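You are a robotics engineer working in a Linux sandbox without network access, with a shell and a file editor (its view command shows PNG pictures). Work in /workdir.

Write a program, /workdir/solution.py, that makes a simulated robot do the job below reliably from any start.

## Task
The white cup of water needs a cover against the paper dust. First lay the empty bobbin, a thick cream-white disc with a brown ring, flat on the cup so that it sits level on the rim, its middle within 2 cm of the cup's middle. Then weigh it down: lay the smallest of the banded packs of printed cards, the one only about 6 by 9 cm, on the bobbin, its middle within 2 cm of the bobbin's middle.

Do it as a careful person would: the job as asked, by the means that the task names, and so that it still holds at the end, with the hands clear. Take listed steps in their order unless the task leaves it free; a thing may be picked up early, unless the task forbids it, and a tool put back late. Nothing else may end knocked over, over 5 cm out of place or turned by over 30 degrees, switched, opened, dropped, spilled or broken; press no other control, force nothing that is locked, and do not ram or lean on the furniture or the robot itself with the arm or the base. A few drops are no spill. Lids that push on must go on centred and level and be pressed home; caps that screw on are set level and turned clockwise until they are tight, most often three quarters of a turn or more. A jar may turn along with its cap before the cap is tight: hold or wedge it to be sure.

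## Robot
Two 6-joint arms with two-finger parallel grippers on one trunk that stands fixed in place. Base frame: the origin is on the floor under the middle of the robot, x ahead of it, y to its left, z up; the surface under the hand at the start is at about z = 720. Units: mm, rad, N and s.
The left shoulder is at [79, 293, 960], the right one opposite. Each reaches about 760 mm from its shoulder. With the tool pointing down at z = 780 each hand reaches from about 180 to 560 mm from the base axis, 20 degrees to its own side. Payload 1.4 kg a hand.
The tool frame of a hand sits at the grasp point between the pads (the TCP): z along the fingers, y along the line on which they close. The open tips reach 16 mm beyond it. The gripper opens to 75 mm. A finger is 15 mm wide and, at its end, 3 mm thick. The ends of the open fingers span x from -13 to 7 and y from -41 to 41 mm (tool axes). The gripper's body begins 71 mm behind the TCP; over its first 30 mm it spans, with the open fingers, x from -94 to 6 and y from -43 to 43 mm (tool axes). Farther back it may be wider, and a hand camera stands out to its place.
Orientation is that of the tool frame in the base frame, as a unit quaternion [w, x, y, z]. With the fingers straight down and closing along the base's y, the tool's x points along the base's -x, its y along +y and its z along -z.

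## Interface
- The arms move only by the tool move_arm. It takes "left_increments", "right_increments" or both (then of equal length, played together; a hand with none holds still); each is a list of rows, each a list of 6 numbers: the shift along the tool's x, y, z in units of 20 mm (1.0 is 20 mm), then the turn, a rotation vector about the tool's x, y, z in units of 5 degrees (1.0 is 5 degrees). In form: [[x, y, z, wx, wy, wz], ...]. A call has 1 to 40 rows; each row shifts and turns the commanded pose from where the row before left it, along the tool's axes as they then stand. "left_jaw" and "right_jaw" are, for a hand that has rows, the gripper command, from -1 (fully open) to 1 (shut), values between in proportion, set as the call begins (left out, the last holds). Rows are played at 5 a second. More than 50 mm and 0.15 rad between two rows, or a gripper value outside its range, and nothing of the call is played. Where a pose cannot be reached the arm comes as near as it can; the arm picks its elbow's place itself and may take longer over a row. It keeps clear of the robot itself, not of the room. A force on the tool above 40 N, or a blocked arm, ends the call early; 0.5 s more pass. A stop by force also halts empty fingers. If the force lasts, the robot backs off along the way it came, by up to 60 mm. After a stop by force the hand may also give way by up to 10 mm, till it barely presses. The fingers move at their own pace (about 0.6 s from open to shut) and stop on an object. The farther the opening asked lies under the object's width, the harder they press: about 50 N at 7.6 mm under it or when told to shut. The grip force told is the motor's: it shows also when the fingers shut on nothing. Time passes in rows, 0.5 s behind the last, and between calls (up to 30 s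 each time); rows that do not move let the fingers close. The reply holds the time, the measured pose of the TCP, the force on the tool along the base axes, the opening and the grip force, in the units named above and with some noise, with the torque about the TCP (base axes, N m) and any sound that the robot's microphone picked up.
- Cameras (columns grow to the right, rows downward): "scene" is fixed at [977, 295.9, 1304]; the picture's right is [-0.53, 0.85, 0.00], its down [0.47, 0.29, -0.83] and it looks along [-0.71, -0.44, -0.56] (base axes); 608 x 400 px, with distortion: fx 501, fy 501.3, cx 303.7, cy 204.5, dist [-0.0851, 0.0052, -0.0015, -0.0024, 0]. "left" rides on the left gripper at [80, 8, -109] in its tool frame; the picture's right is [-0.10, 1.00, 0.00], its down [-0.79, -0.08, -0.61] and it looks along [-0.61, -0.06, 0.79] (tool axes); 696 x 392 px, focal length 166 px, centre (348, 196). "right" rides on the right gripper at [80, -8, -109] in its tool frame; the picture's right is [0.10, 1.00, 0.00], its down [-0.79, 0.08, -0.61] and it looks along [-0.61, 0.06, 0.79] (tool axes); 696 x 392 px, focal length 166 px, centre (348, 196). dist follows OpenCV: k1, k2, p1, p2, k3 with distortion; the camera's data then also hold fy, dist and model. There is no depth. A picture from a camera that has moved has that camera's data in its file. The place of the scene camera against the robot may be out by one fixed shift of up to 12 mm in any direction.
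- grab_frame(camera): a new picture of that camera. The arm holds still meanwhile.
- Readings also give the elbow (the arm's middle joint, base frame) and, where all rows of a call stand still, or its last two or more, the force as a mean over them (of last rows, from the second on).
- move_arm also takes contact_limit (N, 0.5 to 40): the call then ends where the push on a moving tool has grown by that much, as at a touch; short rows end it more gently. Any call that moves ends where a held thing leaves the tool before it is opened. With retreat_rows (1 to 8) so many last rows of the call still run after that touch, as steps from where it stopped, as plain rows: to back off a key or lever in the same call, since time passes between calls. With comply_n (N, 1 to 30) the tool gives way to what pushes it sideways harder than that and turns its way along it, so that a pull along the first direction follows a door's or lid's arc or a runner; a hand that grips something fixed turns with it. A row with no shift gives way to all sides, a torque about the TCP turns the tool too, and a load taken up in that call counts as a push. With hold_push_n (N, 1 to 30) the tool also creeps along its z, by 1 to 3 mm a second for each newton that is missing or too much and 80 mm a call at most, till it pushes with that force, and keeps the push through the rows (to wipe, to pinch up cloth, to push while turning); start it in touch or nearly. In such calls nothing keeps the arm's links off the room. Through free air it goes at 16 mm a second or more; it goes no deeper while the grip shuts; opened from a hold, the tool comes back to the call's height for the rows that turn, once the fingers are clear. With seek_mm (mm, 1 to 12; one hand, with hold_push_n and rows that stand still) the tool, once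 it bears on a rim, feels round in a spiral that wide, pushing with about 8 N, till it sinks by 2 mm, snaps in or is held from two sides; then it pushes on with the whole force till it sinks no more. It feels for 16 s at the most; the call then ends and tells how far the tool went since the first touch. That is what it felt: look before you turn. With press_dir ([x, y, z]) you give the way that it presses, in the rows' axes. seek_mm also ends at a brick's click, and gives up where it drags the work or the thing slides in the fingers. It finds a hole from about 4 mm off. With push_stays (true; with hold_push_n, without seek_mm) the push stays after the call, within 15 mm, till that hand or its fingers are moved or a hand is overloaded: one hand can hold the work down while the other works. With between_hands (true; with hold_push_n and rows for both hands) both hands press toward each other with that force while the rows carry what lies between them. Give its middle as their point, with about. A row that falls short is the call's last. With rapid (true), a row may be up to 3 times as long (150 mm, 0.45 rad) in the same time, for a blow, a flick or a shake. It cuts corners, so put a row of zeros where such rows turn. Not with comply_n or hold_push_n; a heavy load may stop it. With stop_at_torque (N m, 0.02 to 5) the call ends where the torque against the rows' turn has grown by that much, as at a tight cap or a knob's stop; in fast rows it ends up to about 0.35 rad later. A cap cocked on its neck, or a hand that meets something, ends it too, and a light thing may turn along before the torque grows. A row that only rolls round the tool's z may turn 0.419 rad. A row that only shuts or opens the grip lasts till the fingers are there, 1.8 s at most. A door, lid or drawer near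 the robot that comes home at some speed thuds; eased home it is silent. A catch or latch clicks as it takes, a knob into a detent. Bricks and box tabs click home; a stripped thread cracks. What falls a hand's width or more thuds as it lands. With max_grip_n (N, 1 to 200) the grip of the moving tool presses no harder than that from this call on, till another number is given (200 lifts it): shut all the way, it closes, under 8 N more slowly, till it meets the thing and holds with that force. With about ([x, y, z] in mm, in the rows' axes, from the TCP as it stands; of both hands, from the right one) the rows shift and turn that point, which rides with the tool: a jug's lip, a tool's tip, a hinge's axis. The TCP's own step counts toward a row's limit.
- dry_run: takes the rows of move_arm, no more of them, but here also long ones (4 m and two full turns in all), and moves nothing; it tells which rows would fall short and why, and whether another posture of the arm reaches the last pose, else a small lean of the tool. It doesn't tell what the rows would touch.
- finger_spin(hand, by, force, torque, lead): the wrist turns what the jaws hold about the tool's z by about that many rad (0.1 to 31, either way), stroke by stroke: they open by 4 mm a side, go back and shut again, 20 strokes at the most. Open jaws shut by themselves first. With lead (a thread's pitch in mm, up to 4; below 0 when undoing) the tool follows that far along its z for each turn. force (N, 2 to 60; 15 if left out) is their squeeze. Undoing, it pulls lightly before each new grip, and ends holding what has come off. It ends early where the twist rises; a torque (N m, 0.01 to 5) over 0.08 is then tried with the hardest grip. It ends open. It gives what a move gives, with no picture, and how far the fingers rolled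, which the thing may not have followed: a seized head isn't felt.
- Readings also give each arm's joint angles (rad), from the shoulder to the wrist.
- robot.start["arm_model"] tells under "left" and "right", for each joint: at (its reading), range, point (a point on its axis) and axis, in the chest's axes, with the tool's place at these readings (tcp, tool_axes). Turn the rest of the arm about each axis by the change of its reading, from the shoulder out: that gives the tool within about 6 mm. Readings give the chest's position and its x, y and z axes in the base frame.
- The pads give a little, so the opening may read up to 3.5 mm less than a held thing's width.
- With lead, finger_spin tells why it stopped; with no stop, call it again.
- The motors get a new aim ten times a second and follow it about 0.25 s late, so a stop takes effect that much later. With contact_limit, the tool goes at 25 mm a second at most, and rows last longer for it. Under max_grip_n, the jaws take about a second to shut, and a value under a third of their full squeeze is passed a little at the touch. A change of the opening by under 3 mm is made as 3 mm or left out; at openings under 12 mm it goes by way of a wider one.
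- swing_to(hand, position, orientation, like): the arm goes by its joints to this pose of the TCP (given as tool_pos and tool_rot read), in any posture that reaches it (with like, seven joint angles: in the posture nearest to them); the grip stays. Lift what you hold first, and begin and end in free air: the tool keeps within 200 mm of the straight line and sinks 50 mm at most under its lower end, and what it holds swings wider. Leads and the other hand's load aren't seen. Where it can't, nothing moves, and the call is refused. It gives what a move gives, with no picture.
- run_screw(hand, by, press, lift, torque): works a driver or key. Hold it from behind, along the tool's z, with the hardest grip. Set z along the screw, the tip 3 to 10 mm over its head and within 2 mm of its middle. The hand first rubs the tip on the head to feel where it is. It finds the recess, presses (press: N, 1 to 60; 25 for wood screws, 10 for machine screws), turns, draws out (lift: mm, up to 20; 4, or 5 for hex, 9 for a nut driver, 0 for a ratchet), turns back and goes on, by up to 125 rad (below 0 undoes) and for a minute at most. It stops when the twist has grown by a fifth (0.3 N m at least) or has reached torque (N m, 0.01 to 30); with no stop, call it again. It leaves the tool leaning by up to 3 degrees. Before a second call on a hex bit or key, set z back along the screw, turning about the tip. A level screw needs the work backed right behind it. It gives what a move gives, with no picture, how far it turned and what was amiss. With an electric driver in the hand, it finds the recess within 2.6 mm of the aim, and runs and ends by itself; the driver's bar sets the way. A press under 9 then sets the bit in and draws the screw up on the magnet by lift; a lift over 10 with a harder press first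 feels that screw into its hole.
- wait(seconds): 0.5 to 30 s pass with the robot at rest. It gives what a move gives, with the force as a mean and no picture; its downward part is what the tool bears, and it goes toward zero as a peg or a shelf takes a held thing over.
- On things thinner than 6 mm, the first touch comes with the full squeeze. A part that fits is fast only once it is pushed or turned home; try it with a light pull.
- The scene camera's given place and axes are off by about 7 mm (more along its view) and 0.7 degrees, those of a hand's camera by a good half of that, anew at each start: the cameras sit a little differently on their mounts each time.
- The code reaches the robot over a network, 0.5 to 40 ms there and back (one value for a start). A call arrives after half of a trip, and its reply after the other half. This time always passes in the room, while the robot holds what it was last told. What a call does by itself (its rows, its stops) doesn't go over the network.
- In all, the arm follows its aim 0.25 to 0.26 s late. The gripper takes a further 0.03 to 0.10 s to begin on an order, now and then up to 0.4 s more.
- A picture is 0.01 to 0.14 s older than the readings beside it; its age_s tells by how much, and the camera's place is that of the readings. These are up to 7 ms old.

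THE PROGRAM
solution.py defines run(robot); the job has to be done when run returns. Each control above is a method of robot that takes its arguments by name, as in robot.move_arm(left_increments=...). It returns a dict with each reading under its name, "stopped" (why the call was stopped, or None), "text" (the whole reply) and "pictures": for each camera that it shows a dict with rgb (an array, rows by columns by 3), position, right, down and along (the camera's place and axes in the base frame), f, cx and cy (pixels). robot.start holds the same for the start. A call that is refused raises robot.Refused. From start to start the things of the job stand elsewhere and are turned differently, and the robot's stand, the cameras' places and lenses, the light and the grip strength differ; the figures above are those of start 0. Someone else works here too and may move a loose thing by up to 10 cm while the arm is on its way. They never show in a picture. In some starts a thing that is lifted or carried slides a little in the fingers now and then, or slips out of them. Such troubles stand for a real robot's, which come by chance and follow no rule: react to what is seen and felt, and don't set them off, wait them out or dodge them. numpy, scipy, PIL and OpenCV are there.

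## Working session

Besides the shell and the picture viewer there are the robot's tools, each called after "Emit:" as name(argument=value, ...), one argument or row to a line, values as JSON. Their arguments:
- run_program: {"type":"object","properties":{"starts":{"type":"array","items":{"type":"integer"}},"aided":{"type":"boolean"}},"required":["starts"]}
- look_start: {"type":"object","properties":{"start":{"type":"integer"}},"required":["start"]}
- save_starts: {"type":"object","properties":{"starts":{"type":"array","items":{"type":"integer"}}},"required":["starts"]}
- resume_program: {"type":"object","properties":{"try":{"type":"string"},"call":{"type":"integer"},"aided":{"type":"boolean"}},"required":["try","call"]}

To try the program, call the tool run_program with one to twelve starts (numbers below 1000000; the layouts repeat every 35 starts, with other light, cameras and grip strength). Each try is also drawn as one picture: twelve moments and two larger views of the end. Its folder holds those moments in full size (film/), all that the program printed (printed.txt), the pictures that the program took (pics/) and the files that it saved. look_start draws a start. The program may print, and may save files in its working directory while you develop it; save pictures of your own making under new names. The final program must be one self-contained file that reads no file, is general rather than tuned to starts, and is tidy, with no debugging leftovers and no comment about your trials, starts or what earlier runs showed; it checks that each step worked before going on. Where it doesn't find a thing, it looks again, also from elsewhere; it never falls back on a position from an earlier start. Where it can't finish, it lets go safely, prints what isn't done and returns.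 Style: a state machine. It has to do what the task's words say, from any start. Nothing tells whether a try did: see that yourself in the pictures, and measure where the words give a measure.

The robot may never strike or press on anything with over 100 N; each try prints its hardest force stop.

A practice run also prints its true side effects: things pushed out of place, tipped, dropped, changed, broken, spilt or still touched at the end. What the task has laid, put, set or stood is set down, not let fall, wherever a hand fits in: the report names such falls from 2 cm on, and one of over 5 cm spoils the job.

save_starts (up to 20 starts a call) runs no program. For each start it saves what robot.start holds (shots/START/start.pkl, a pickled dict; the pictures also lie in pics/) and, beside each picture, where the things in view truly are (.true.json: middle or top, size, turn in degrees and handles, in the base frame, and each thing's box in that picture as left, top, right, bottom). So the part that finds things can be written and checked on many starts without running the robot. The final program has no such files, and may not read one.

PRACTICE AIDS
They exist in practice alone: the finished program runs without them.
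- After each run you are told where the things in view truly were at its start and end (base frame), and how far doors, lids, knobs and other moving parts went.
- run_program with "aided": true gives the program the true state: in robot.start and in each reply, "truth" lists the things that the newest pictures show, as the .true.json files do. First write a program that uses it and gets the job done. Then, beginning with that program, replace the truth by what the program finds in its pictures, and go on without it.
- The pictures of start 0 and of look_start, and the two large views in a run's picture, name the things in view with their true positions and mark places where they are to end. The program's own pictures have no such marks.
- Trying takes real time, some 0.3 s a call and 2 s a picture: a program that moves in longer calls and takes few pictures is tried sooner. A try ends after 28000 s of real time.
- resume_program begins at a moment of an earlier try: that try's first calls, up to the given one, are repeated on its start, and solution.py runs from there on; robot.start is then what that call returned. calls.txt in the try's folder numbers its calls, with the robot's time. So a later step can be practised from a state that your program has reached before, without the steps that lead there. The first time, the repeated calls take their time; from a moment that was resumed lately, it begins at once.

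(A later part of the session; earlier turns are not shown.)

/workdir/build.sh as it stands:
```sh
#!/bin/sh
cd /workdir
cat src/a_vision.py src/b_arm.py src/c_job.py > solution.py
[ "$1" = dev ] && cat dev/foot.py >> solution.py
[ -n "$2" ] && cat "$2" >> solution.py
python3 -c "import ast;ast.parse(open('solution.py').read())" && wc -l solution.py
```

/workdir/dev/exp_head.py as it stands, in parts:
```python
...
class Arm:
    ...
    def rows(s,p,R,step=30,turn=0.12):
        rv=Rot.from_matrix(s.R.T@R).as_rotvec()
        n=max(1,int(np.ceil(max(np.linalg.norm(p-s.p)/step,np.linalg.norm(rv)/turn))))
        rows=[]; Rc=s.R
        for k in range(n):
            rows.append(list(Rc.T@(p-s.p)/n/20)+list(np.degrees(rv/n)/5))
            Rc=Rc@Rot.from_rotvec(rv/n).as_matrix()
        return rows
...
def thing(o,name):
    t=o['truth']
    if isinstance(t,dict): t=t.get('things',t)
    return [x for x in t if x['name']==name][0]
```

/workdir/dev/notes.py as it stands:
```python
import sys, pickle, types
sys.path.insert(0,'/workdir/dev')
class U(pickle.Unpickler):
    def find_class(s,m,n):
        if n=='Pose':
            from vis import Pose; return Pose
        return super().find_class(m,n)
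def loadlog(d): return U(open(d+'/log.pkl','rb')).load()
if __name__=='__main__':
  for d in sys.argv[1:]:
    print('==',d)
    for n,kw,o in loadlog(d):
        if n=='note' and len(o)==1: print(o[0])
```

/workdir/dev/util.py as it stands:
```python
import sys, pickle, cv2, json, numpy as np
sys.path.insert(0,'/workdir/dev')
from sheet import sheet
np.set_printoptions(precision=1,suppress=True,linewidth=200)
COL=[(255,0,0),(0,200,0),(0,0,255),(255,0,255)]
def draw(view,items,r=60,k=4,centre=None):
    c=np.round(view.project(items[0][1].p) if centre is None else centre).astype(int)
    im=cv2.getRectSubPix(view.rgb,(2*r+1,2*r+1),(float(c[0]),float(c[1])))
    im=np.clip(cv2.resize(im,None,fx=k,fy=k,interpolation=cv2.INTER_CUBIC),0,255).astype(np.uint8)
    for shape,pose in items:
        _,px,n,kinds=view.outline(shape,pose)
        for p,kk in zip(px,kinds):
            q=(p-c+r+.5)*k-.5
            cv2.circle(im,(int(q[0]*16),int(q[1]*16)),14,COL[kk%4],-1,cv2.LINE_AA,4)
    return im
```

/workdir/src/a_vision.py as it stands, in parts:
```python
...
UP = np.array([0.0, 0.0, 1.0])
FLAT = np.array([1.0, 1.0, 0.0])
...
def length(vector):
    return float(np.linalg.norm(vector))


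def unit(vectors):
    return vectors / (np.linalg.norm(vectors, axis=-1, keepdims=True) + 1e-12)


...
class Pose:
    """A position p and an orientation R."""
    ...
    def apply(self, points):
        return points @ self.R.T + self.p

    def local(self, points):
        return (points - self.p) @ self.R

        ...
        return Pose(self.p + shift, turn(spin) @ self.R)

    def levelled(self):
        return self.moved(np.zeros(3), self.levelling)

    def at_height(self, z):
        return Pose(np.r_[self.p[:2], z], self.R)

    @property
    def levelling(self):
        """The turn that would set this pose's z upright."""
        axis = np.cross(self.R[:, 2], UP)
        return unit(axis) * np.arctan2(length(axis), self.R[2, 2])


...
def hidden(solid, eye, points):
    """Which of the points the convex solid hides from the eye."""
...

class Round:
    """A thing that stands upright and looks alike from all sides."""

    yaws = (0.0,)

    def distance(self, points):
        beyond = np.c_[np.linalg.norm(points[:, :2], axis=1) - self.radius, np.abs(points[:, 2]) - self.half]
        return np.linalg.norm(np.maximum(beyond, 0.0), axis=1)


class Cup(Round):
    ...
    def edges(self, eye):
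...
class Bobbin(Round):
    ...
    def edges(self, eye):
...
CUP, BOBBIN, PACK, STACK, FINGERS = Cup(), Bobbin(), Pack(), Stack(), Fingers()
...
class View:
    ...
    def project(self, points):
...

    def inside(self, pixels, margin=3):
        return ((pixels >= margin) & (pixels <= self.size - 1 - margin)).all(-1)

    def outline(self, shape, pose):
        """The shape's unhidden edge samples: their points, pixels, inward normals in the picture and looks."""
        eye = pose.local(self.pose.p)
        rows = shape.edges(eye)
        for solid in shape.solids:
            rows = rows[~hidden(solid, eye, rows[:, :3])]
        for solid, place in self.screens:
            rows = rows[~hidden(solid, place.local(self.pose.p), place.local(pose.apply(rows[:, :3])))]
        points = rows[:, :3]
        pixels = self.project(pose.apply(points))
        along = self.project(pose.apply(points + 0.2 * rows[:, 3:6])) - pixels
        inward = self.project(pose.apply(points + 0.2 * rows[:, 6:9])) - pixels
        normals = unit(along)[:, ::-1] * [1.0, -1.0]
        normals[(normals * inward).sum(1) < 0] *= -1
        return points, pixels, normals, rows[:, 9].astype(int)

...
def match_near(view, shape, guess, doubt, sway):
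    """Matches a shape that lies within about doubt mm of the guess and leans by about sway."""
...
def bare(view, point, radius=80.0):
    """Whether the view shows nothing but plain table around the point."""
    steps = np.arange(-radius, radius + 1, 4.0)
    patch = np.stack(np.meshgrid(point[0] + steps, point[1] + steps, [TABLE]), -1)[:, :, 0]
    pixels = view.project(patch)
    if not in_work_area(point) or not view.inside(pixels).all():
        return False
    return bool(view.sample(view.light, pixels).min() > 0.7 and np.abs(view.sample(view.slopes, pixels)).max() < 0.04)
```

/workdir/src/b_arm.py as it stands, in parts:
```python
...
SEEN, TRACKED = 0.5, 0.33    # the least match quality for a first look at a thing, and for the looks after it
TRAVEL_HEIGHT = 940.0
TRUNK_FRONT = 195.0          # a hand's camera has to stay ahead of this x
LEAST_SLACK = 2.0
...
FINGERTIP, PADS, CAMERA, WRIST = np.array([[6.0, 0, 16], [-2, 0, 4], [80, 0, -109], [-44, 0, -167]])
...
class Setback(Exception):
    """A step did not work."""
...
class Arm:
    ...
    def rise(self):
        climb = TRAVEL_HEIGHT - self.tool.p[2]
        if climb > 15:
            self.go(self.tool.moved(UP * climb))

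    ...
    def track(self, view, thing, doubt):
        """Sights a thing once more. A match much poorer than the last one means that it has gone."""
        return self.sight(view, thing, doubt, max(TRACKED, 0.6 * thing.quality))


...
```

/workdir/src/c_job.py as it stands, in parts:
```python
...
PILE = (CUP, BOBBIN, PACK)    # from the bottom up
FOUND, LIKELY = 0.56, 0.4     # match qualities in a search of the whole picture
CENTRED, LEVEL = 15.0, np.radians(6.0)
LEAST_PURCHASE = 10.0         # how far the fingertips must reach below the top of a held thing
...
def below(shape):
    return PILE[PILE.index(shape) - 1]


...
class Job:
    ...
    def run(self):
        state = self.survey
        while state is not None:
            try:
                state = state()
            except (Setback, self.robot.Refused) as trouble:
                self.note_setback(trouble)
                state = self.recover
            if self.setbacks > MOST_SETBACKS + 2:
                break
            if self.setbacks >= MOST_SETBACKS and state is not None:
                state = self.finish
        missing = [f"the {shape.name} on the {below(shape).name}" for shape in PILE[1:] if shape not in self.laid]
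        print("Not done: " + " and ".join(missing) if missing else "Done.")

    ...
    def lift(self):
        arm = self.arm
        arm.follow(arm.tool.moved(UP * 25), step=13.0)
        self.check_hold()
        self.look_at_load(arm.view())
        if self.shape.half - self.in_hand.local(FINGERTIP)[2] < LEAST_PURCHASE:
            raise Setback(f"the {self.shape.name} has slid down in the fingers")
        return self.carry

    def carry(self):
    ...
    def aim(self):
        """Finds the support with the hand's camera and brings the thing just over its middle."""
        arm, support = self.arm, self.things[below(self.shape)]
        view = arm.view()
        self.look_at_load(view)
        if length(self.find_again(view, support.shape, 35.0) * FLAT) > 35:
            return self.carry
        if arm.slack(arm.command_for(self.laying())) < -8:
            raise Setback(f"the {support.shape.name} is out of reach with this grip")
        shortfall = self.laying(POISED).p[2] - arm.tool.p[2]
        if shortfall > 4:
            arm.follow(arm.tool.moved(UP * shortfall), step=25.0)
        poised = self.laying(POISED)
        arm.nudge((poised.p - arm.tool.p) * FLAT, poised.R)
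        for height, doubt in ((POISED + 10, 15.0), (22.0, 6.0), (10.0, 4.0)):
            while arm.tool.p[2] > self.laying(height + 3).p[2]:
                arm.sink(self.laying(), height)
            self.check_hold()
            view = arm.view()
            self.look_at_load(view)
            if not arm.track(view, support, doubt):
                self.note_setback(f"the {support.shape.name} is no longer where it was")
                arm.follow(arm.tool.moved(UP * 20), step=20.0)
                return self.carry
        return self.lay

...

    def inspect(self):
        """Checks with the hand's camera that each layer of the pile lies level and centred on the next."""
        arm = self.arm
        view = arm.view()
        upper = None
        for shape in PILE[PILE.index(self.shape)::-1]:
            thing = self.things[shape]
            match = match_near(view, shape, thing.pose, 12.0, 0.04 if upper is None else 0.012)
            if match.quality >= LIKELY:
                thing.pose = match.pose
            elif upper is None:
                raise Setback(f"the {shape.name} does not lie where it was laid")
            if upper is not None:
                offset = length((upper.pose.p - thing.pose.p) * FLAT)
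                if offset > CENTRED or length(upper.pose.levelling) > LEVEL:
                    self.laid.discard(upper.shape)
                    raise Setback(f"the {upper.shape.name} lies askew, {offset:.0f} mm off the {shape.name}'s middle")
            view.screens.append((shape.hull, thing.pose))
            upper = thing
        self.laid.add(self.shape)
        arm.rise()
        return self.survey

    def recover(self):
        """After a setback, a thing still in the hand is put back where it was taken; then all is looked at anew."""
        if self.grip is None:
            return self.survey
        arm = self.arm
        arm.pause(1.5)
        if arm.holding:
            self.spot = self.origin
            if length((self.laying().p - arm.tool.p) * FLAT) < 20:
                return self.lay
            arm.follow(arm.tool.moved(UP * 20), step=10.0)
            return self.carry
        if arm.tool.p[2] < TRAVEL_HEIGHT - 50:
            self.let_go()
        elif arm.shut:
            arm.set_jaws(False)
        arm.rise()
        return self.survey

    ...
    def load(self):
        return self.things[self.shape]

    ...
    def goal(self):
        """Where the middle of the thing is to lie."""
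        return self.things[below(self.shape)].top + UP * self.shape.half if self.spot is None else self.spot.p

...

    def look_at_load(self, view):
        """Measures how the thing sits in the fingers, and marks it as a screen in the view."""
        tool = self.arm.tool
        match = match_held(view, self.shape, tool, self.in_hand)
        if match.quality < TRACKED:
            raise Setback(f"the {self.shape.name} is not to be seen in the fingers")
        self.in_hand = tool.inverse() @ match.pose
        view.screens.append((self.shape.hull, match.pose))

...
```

```bash
cd /workdir/dev; cat show.py; python3 notes.py ../runs/015_start17 2>/dev/null| cut -c1-150 | awk '/# aim/{n++} n>=2{print; k++} k>24{exit}'; python3 notes.py ../runs/015_start10 2>/dev/null | cut -c1-150 | awk '/# inspect/{n++} n>=1{print; k++} k>3{exit}'
```

```text
"""show.py run cols n1 n2 ... : pictures (by grab number) with the logged fits drawn"""
import sys, glob, os
sys.path.insert(0,'/workdir/src')
from util import *
from notes import loadlog
from a_vision import *
SH={'cup':CUP,'bobbin':BOBBIN,'pack':PACK,'stack':STACK,'fingers':FINGERS}
def pics(d):
    L=loadlog(d); fs=[f for f in sorted(glob.glob(d+'/pics/*.png'),key=lambda f:int(os.path.basename(f).split('_')[0])) if not os.path.basename(f).startswith('000')]
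    gs=[o['pictures'][kw['camera']] for n,kw,o in L if n=='grab_frame']
    assert len(fs)==len(gs),(len(fs),len(gs))
    return L,fs,gs
def pic(fs,gs,i): return dict(gs[i],rgb=cv2.imread(fs[i])[...,::-1].copy())
def overlay(im,view,shape,pose,x0,y0,k):
    _,px,n,kinds=view.outline(shape,pose)
    for p,kk in zip(px,kinds):
        q=(p-[x0,y0]+.5)*k-.5
        if abs(q).max()<5000: cv2.circle(im,(int(q[0]*16),int(q[1]*16)),14,COL[kk%4],-1,cv2.LINE_AA,4)
if __name__=='__main__':
    d=sys.argv[1]; L,fs,gs=pics(d); ims=[]; raw=os.environ.get('RAW'); full=os.environ.get('FULL')
    for i in map(int,sys.argv[3:]):
        p=pic(fs,gs,i); x0,y0,w,h,k=(238,30,220,200,2.4) if p['rgb'].shape[1]==696 and not full else (0,0,696,400,1)
        im=np.zeros((h,w,3),np.uint8); c=p['rgb'][y0:y0+h,x0:x0+w]; im[:c.shape[0],:c.shape[1]]=c
        im=cv2.resize(im,None,fx=k,fy=k,interpolation=cv2.INTER_CUBIC); t=str(i)
        for n,kw,o in L:
            if n=='fit' and o['grab']==i and o['name']!='fingers':
                v=View(p,Pose(*o['cam'])); v.screens=[(s,Pose(a,b)) for s,a,b in o['screens']]
                if not raw: overlay(im,v,SH[o['name']],Pose(*o['pose']),x0,y0,k)
                t+=' %s %.2f'%(o['name'],o['q'])
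        cv2.putText(im,t,(5,18),0,0.55,(255,0,0),2); ims.append(im)
    sheet(ims,int(sys.argv[2]),'/workdir/view/m.png')
# aim call 77
  -- picture 19 left call 78 E[612 145 808] t0 W[610 146 758] t0 S[624 233 875] t2
     fit pack q0.66 [625.6 233.2 884.6] d [ 0.4 -0.2 -4.4] lean [-0.   3.1] held
     in hand [4.8 0.2 9.1] pitch 37.0 open 59.5 41.9
     fit bobbin q0.73 [618.6 146.3 812.9] d [6.5 5.  1.5] lean [-2.1  1.1] doubt 35.0
  -- picture 20 left call 80 E[612 145 808] t0 W[610 146 758] t0 S[618 152 876] t1
     fit pack q0.63 [618.8 146.9 885.3] d [-0.1 -0.  -0.2] lean [0.6 0.1] held
     in hand [5.  0.1 9.2] pitch 37.3 open 59.5 41.6
     fit bobbin q0.84 [613.8 139.7 817.1] d [-3.4 -3.6  0.7] lean [1.5 3. ] doubt 15.0
  -- picture 21 left call 82 E[612 145 808] t0 W[610 146 758] t0 S[611 149 853] t1
     fit pack q0.67 [611.8 144.5 862.5] d [-0.2  0.1 -0.2] lean [-1.1 -3.1] held
     in hand [5.3 0.2 9.2] pitch 37.8 open 59.5 41.2
     fit bobbin q0.86 [606.3 143.4 822.5] d [-3.4  1.7  5.3] lean [-0.4  0.1] doubt 6.0
  -- picture 22 left call 83 E[612 145 808] t0 W[610 146 758] t0 S[611 149 853] t1
     fit pack q0.65 [611.8 144.6 862.4] d [ 0.   0.1 -0.1] lean [-0.8 -3.2] held
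     in hand [5.4 0.3 9.3] pitch 37.9 open 59.5 41.2
     fit bobbin q0.88 [606.  143.2 822.8] d [-0.2  0.1  0.3] lean [0.  0.1] doubt 4.0
# lay call 83
   lower (gap,lag,fz) 7.1/-17.8/-2 5.2/-17.2/-1 3.0/-16.9/-1 0.9/-16.5/-2 -1.1/-16.0/-2 -0.8/-13.2/-1 -0.9/-10.8/-1
   lower miss [-1.4  1.1  0.9] slack 80
# inspect call 93
  -- picture 23 left call 94 E[613 145 808] t0 W[610 146 758] t0 S[607 146 836] t0
     fit pack q0.72 [604.3 145.  842.9] d [-2.7  2.8 -9.1] lean [-1.  -2.9] doubt 12.0
     fit bobbin q0.00 [606.  143.2 822.8] d [0. 0. 0.] lean [0. 0.] doubt 12.0
     fit cup q0.78 [600.7 147.  771.1] d [-11.5   5.7  10.2] lean [-0.3 -0.1] doubt 12.0
# inspect call 55
  -- picture 12 left call 56 E[421 -82 808] t0 W[419 -80 758] t0 S[367  54 735] t0
     fit bobbin q0.67 [421.4 -82.5 809.4] d [-3.6  0.2  0.7] lean [1.2 0.8] doubt 12.0
     fit cup q0.54 [429.7 -93.1 761.8] d [  6.9 -12.6   3.6] lean [0. 0.] doubt 12.0
```

```bash
cd /workdir/dev; python3 show.py ../runs/015_start17 3 20 21 23; cp ../view/m.png ../view/m1.png; RAW=1 python3 show.py ../runs/015_start17 3 20 21 23; cp ../view/m.png ../view/m2.png;  python3 show.py ../runs/015_start10 1 12; cp ../view/m.png ../view/m3.png; python3 show.py ../runs/015_start13 1 12; cp ../view/m.png ../view/m4.png; RAW=1 python3 show.py ../runs/015_start10 1 12; python3 -c "
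import cv2,numpy as np
a=[cv2.imread('/workdir/view/%s.png'%n) for n in ('m1','m2','m3','m','m4')]
cv2.imwrite('/workdir/view/all.png',np.vstack([a[0],a[1],np.hstack(a[2:])]))"
```

```text
(no output)
```

View /workdir/view/all.png

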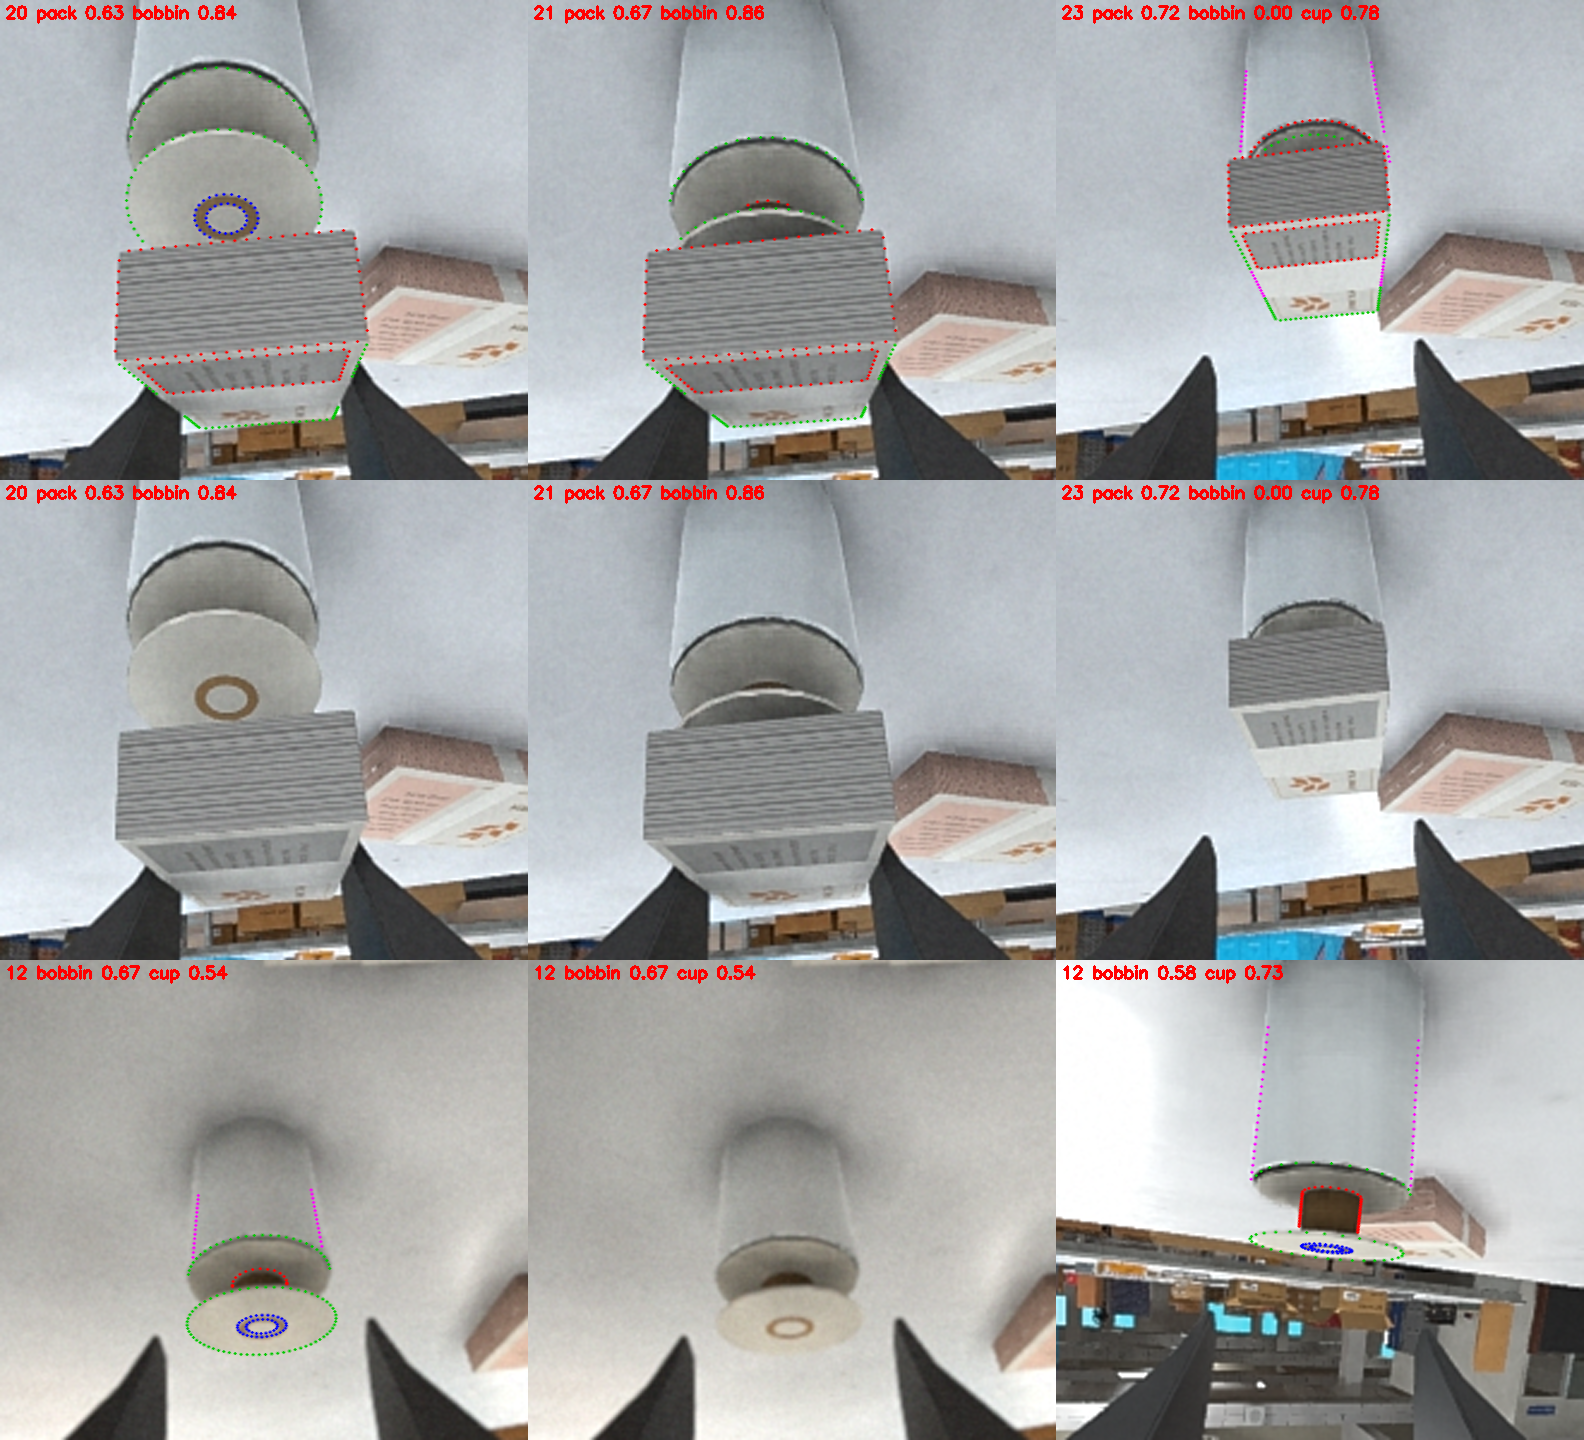

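```bash
cd /workdir/dev; cat > t21.py <<'E'
"""support errors in the low aim views under several update rules"""
import glob,sys,numpy as np,collections
sys.path.insert(0,'/workdir/src')
from notes import loadlog
from a_vision import *
np.set_printoptions(precision=1,suppress=True,linewidth=200,formatter={'float':lambda x:'%5.1f'%x})
KEY={'pack':'small','bobbin':'empty','cup':'wetti'}; SH={'cup':CUP,'bobbin':BOBBIN,'pack':PACK}
def share(o):
    pose=Pose(*o['guess']); sh=SH[o['name']]; cam=o['cam'][0]; eye=pose.local(cam); rows=sh.edges(eye)
    for s in sh.solids: rows=rows[~hidden(s,eye,rows[:,:3])]
    n=len(rows)
    for s,p,R in o['screens']:
        pl=Pose(p,R); rows=rows[~hidden(s,pl.local(cam),pl.local(pose.apply(rows[:,:3])))]
    return len(rows)/n
S=collections.defaultdict(list)
for d in sorted(sum([glob.glob('../runs/'+a+'_*') for a in sys.argv[1:]],[])):
    L=loadlog(d); state=None; seqs=[]
    for n,kw,o in L:
        if n=='note' and o[0].startswith('# '):
            state=o[0].split()[1]
            if state=='aim': seqs.append([])
        if n=='fit' and o['name'] in KEY and state=='aim': seqs[-1].append(o)
    for q in seqs:
        if len(q)!=8 or any(KEY[o['name']] not in o['truth'] or o['q']<.3 for o in q): continue
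        est={}; out=[]
        for k in range(4):
            a,b=q[2*k],q[2*k+1]; cam=b['cam'][0]
            tr=np.array(a['truth'][KEY[a['name']]]['centre'])-b['truth'][KEY[b['name']]]['centre']; true=a['pose'][0]-tr
            u=unit((true-cam)*FLAT); v=np.cross(UP,u); A=np.array([u,v,UP]); fit=b['pose'][0]
            if k<=1: est=dict(fit=fit,rng=fit,lat=fit,hgt=fit)
            else:
                est['fit']=fit; est['rng']=cam+unit(fit-cam)*length(est['rng']-cam)
                est['lat']=est['lat']+v*(v@(fit-est['lat'])); est['hgt']=cam+(fit-cam)*(est['hgt']-cam)[2]/(fit-cam)[2]
            e={r:A@(x-true) for r,x in est.items()}; sh=share(b)
            for r in e: S[b['name'],k,r if k>1 else 'fit'].append(np.r_[e[r],sh])
            out.append('%.2f %5.1f'%(sh,e['fit'][0]))
            # the twist correction of this picture carries the estimates along
            if k<3:
                g=q[2*k+3]['guess'][0]; est={r:x+g-fit for r,x in est.items()}
        if q[1]['name']=='bobbin' and 'v' in sys.argv: print(d[8:].ljust(12),' | '.join(out),'rng',e['rng'],'lat',e['lat'])
for k in sorted(S):
    a=np.array(S[k]); print(k,len(a),'mean',a.mean(0)[:3],'sd',a.std(0)[:3],'along',np.array([a[:,0].min(),a[:,0].max()]),'share %.2f-%.2f'%(a[:,3].min(),a[:,3].max()))
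E
python3 t21.py 013 015 016 v
```

```text
013_start13  1.00   2.8 | 1.00  -2.0 | 1.00  -4.9 | 1.00  -3.6 rng [ -5.5   0.3  16.6] lat [ -4.6   0.3  19.9]
013_start15  1.00   1.2 | 1.00   0.3 | 1.00  -0.7 | 0.73   1.5 rng [  1.4  -0.5  -1.0] lat [  1.3  -0.6  -1.6]
013_start19  1.00   3.7 | 1.00  -0.5 | 0.48   0.2 | 0.40   2.1 rng [  0.6   0.3  -0.5] lat [  0.7   0.3  -0.3]
013_start22  1.00  -3.4 | 0.75   0.8 | 0.34  -8.5 | 0.27  -7.2 rng [ -2.3  -0.7   0.9] lat [ -2.7  -0.6   0.5]
013_start23  1.00  -2.6 | 1.00   0.9 | 0.39   1.1 | 0.37   1.6 rng [  0.8   0.4  -1.5] lat [  1.3   0.4  -0.7]
013_start24  1.00  -9.4 | 0.89   0.7 | 0.98  -4.4 | 0.54  -7.2 rng [ -2.3   0.3   7.2] lat [ -3.2   0.3   5.2]
013_start25  1.00  -0.2 | 0.87   0.1 | 0.54  -2.5 | 0.36  -9.1 rng [ -2.7   0.4   0.3] lat [ -3.7   0.4  -1.2]
013_start29  1.00   0.2 | 0.86  -2.8 | 0.48  -3.8 | 0.39  -6.6 rng [ -3.7   0.4   2.2] lat [ -4.3   0.4   1.3]
013_start32  1.00  -1.6 | 0.71  -1.4 | 0.36  -8.7 | 0.29  -7.2 rng [ -3.6   0.6   1.1] lat [ -4.2   0.6   0.4]
013_start33  1.00   3.0 | 0.96   0.6 | 0.48   0.7 | 0.37   1.2 rng [  1.1  -0.3  -0.4] lat [  1.4  -0.3   0.1]
013_start5   1.00  -0.1 | 1.00  -0.1 | 0.89  -0.9 | 0.52   0.7 rng [ -0.0  -0.0  -1.0] lat [  0.1  -0.0  -0.6]
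013_start8   1.00   2.1 | 0.90   0.1 | 0.36  -1.3 | 0.31  -2.5 rng [ -0.3  -0.7   0.4] lat [ -0.1  -0.7   0.7]
015_start10  1.00   5.5 | 1.00  -0.2 | 1.00  -2.7 | 0.56  -0.5 rng [  0.1  -0.3   6.3] lat [ -0.5  -0.3   4.7]
015_start13  1.00   5.0 | 1.00   1.0 | 1.00   0.2 | 1.00   1.0 rng [  2.4   0.0  -3.4] lat [  2.9   0.0  -1.9]
015_start15  1.00  -0.0 | 1.00   1.1 | 1.00   0.7 | 0.82   0.5 rng [  1.3  -0.7  -0.3] lat [  0.6  -0.7  -2.3]
015_start17  1.00   2.9 | 0.73   1.0 | 0.33  -7.1 | 0.33  -7.3 rng [ -2.1  -0.1   1.3] lat [ -3.3  -0.1  -0.2]
015_start25  1.00  -0.2 | 1.00  -0.6 | 1.00  -1.3 | 0.71  -1.4 rng [  0.9  -0.3   5.9] lat [  0.5  -0.3   4.9]
015_start27  1.00  -1.0 | 0.80   0.9 | 0.33  -7.7 | 0.29  -8.0 rng [ -1.9  -0.5   0.8] lat [ -3.3  -0.5  -0.9]
015_start28  1.00  -2.9 | 1.00   2.2 | 1.00   2.3 | 0.79   2.9 rng [  2.4   0.5   5.8] lat [  2.4   0.5   5.7]
015_start30  1.00  -2.1 | 1.00  -0.0 | 1.00  -2.7 | 0.74  -1.5 rng [ -2.5  -0.8   0.5] lat [ -2.8  -0.8  -0.2]
015_start31  1.00   4.4 | 1.00  -0.9 | 0.60  -1.6 | 0.40  -2.2 rng [ -2.0   0.2   0.5] lat [ -2.9   0.2  -1.0]
015_start5   1.00   1.1 | 1.00   0.0 | 0.80   0.7 | 0.55   1.1 rng [  0.1  -0.3   1.0] lat [ -0.2  -0.3   0.5]
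015_start7   1.00   2.8 | 0.51   0.0 | 0.28  -1.6 | 0.22  -2.3 rng [ -3.1   0.5   1.8] lat [ -3.9   0.5   0.9]
015_start8   1.00   6.5 | 0.82  -0.6 | 0.33  -3.0 | 0.27  -1.1 rng [ -1.4  -0.0   2.3] lat [ -3.7  -0.0  -0.4]
016_start10  1.00   3.7 | 0.87   0.9 | 0.44  -2.4 | 0.33  -4.0 rng [ -3.3   1.1   5.8] lat [ -4.0   1.0   4.2]
016_start17  1.00   2.2 | 0.83   1.9 | 0.37  -2.5 | 0.23  -0.5 rng [  0.1   0.3  -0.6] lat [ -0.8   0.3  -1.9]
016_start28  1.00  -0.9 | 0.63  -1.6 | 0.34  -3.7 | 0.20  -4.2 rng [ -6.0  -0.6   2.4] lat [ -6.7  -0.6   1.3]
016_start31  1.00   4.3 | 1.00  -0.6 | 1.00   1.8 | 0.83   2.5 rng [  3.1  -0.2   7.2] lat [  3.4  -0.2   8.5]
016_start5   1.00   1.3 | 1.00  -0.7 | 0.64  -0.0 | 0.48  -0.5 rng [ -0.1  -0.0   0.2] lat [ -0.3  -0.0  -0.4]
016_start8   1.00   2.1 | 1.00  -0.2 | 0.40  -1.0 | 0.28  -1.3 rng [  0.6   1.0  -0.3] lat [  0.3   0.9  -0.9]
('bobbin', 0, 'fit') 120 mean [  1.0   0.0  -0.6] sd [  3.2   2.7   2.8] along [ -9.4   6.5] share 1.00-1.00
('bobbin', 1, 'fit') 120 mean [  0.0  -0.6   1.4] sd [  1.1   0.8   3.8] along [ -2.8   2.2] share 0.51-1.00
('bobbin', 2, 'fit') 30 mean [ -2.2   0.1   2.3] sd [  2.9   0.5   4.0] along [ -8.7   2.3] share 0.28-1.00
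('bobbin', 2, 'hgt') 30 mean [ -0.6   0.2   1.1] sd [  3.5   0.5   4.2] along [-14.0   4.8] share 0.28-1.00
('bobbin', 2, 'lat') 30 mean [ -1.7   0.1   1.1] sd [  2.5   0.5   4.2] along [ -6.3   3.1] share 0.28-1.00
('bobbin', 2, 'rng') 30 mean [ -1.3   0.1   1.6] sd [  2.3   0.5   3.9] along [ -6.7   2.6] share 0.28-1.00
('bobbin', 3, 'fit') 30 mean [ -2.1   0.0   2.8] sd [  3.5   0.5   4.0] along [ -9.1   2.9] share 0.20-1.00
('bobbin', 3, 'hgt') 30 mean [ -0.1   0.0   1.5] sd [  4.7   0.5   4.3] along [-21.0   8.4] share 0.20-1.00
('bobbin', 3, 'lat') 30 mean [ -1.3   0.0   1.5] sd [  2.5   0.5   4.3] along [ -6.7   3.4] share 0.20-1.00
('bobbin', 3, 'rng') 30 mean [ -0.9   0.0   2.1] sd [  2.3   0.5   3.8] along [ -6.0   3.1] share 0.20-1.00
('cup', 0, 'fit') 120 mean [  0.2  -0.1  -0.5] sd [  4.3   2.8   1.7] along [ -8.5   7.9] share 1.00-1.00
('cup', 1, 'fit') 120 mean [ -1.1  -0.0  -0.9] sd [  2.7   1.7   1.0] along [-13.0   5.6] share 0.84-1.00
('cup', 2, 'fit') 30 mean [  0.4  -0.0  -0.6] sd [  3.3   0.5   0.8] along [ -9.6  10.8] share 0.62-1.00
('cup', 2, 'hgt') 30 mean [  0.7  -0.0  -0.9] sd [  2.7   0.5   1.0] along [ -4.3  10.2] share 0.62-1.00
('cup', 2, 'lat') 30 mean [  0.4  -0.0  -0.9] sd [  3.3   0.5   1.0] along [-14.0   7.9] share 0.62-1.00
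('cup', 2, 'rng') 30 mean [  0.4  -0.0  -0.8] sd [  3.1   0.5   0.9] along [-11.8   8.4] share 0.62-1.00
('cup', 3, 'fit') 30 mean [  0.0  -0.0  -0.4] sd [  2.9   0.5   0.7] along [-13.0   4.8] share 0.55-1.00
('cup', 3, 'hgt') 30 mean [  0.8  -0.0  -1.0] sd [  3.2   0.5   0.9] along [-11.5   8.4] share 0.55-1.00
('cup', 3, 'lat') 30 mean [  0.2  -0.0  -1.0] sd [  3.3   0.5   0.9] along [-16.2   2.8] share 0.55-1.00
('cup', 3, 'rng') 30 mean [  0.3  -0.0  -0.8] sd [  3.1   0.5   1.0] along [-15.1   3.4] share 0.55-1.00
```

```bash
cd /workdir; python3 - <<'E'
p='src/a_vision.py'; s=open(p).read()
s=s.replace('''class Round:
    """A thing that stands''','''def own_edges(shape, eye):
    """The shape's edge samples that it does not itself hide from the eye."""
    rows = shape.edges(eye)
    for solid in shape.solids:
        rows = rows[~hidden(solid, eye, rows[:, :3])]
    return rows


class Round:
    """A thing that stands''')
old=s[s.index('    def outline(self, shape, pose):'):s.index('        pixels = self.project(pose.apply(points))\n        along')]
new='''    def unscreened(self, points):
        clear = np.ones(len(points), bool)
        for solid, place in self.screens:
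            clear &= ~hidden(solid, place.local(self.pose.p), place.local(points))
        return clear

    def share_shown(self, shape, pose):
        """How much of the shape's outline the screens leave in view."""
        clear = self.unscreened(pose.apply(own_edges(shape, pose.local(self.pose.p))[:, :3]))
        return clear.sum() / max(len(clear), 1)

    def outline(self, shape, pose):
        """The shape's unhidden edge samples: their points, pixels, inward normals in the picture and looks."""
        rows = own_edges(shape, pose.local(self.pose.p))
        rows = rows[self.unscreened(pose.apply(rows[:, :3]))]
        points = rows[:, :3]
'''
s=s.replace(old,new)
s=s.replace('''    def inside(self, pixels, margin=3):''','''    def slid_beside(self, pose, other):
        """The pose, slid along its line of sight till it is as far away as the other."""
        return Pose(self.pose.p + unit(pose.p - self.pose.p) * length(other.p - self.pose.p), pose.R)

    def inside(self, pixels, margin=3):''')
open(p,'w').write(s)

p='src/b_arm.py'; s=open(p).read()
s=s.replace('''TRAVEL_HEIGHT = 940.0
''','''WELL_SHOWN, BARELY_SHOWN = 0.6, 0.2    # shares of a thing's outline: to judge its distance, and to see it at all
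TRAVEL_HEIGHT = 940.0
''')
s=s.replace('''            return False
        tool = self.tool
        self.twist''','''            return False
        if view.share_shown(thing.shape, thing.pose) < WELL_SHOWN:
            match.pose = view.slid_beside(match.pose, thing.pose)
        tool = self.tool
        self.twist''')
s=s.replace('''        """Sights a thing once more. A match much poorer than the last one means that it has gone."""
        return''','''        """Sights a thing once more, unless it is hidden. A match much poorer than the last means that it has gone."""
        if view.share_shown(thing.shape, thing.pose) < BARELY_SHOWN:
            return True
        return''')
open(p,'w').write(s)

p='src/c_job.py'; s=open(p).read()
old=s[s.index('    def inspect(self):'):s.index('    def recover(self):')]
new='''    def inspect(self):
        """Checks with the hand's camera that the thing lies level and centred on its support."""
        arm, shape, support = self.arm, self.shape, self.support
        view = arm.view()
        match = match_near(view, shape, self.load.pose, 12.0, 0.04)
        if match.quality < LIKELY:
            raise Setback(f"the {shape.name} does not lie where it was laid")
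        offset = (match.pose.p - support.pose.p) * FLAT
        view.screens.append((shape.hull, match.pose))
        beneath = match_near(view, support.shape, support.pose, 12.0, 0.012)
        if beneath.quality >= LIKELY:
            # What still shows of the support tells where it is from side to side, but not how far away.
            across = unit(np.cross(UP, support.pose.p - view.pose.p))
            offset -= across * (across @ (beneath.pose.p - support.pose.p))
        if length(offset) > CENTRED or length(match.pose.levelling) > LEVEL:
            raise Setback(f"the {shape.name} lies askew, {length(offset):.0f} mm off the {support.shape.name}'s middle")
        self.laid.add(shape)
        arm.rise()
        return self.survey

'''
s=s.replace(old,new)
s=s.replace('''        arm, support = self.arm, self.things[below(self.shape)]
''','''        arm, support = self.arm, self.support
''')
s=s.replace('''    @property
    def others(self):''','''    @property
    def support(self):
        return self.things[below(self.shape)]

    @property
    def others(self):''')
s=s.replace("return self.things[below(self.shape)].top + UP","return self.support.top + UP")
s=s.replace('''        missing = [f"the {shape.name} on the {below(shape).name}" for shape in PILE[1:] if shape not in self.laid]
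''','''        done = self.laid & self.piled
        missing = [f"the {shape.name} on the {below(shape).name}" for shape in PILE[1:] if shape not in done]
''')
s=s.replace('''        self.laid.add(shape)
        arm.rise()''','''        self.laid.add(shape)
        self.piled.add(shape)
        arm.rise()''')
open(p,'w').write(s)
E
./build.sh dev; cd dev; cat > t22.py <<'E'
"""where drops and slides happened"""
import glob,sys,numpy as np
from notes import loadlog
for d in sorted(sum([glob.glob('../runs/'+a+'_*') for a in sys.argv[1:]],[])):
    try: L=loadlog(d)
    except Exception: continue
    state=None; out=[]; k=0; pos=None; op=0
    for n,kw,o in L:
        if n=='note' and o[0].startswith('# '): state=o[0].split()[1]; k=0
        if n=='move_arm':
            k+=1; side='left' if 'left_increments' in kw else 'right'; pos=o[side+'_tool_pos']
            if o['stopped'] and 'left the tool' in o['stopped']: out.append('%s%d %s z%.0f t%.1f'%(state,k,'B' if op>64 else 'P',pos[2],o['t']-tg))
            if kw.get(side+'_jaw')==1: op=o[side+'_opening']; tg=o['t']
        if n=='note' and 'not in the fingers' in o[0]: out.append('%s%d %s z%.0f (check)'%(state,k,'B' if op>64 else 'P',pos[2]))
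    if out: print(d[8:].ljust(12),' | '.join(out))
E
python3 t22.py 008 009 010 011 012 013 015 016
```

```text
1339 solution.py
009_start15  carry1 P z904 t7.5 | carry1 P z852 t5.0 | carry1 P z853 t6.3
009_start3   carry1 P z844 t4.8 | carry1 P z848 t4.6
009_start7   lift2 B z780 (check) | grasp1 P z751 (check) | grasp1 P z750 (check) | grasp1 P z751 (check) | grasp1 P z752 (check) | grasp1 P z750 (check) | grasp1 P z752 (check) | grasp1 P z751 (check) | grasp1 P z751 (check) | grasp1 P z752 (check) | grasp1 P z750 (check) | grasp1 P z751 (check) | grasp1 P z751 (check) | grasp1 P z751 (check) | grasp1 P z753 (check) | grasp1 P z752 (check) | grasp1 P z751 (check) | grasp1 P z751 (check) | grasp1 P z751 (check) | grasp1 P z752 (check)
010_start15  carry2 P z904 t28.8
010_start3   carry1 P z841 t4.7
011_start28  carry1 P z878 t5.4 | carry1 P z844 t5.2
011_start34  carry2 P z903 t6.8
012_start16  lift2 P z775 t3.7
012_start8   lift3 P z786 t3.7
013_start15  carry1 P z854 t6.3 | carry1 P z902 t6.8 | carry1 P z875 t5.9
013_start25  carry1 P z855 t4.2
015_start27  carry1 P z797 t10.0 | carry1 P z781 t8.8 | carry1 P z832 t13.2
016_start28  carry1 P z814 t9.1 | aim2 P z925 t169.8
```

```bash
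cd /workdir; python3 - <<'E'
p='src/c_job.py'; s=open(p).read()
s=s.replace('''        self.look_at_load(arm.view())
        if self.shape.half - self.in_hand.local(FINGERTIP)[2] < LEAST_PURCHASE:
            raise Setback(f"the {self.shape.name} has slid down in the fingers")
        return self.carry
''','''        self.look_at_load(arm.view())
        self.check_purchase()
        return self.carry
''')
s=s.replace('''        self.look_at_load(view)
        if length(self.find_again''','''        self.look_at_load(view)
        self.check_purchase()
        if length(self.find_again''')
s=s.replace('''    def look_at_load(self, view):''','''    def check_purchase(self):
        if self.shape.half - self.in_hand.local(FINGERTIP)[2] < LEAST_PURCHASE:
            raise Setback(f"the {self.shape.name} has slid down in the fingers")

    def look_at_load(self, view):''')
open(p,'w').write(s)
E
./build.sh dev
```

```text
1343 solution.py
```

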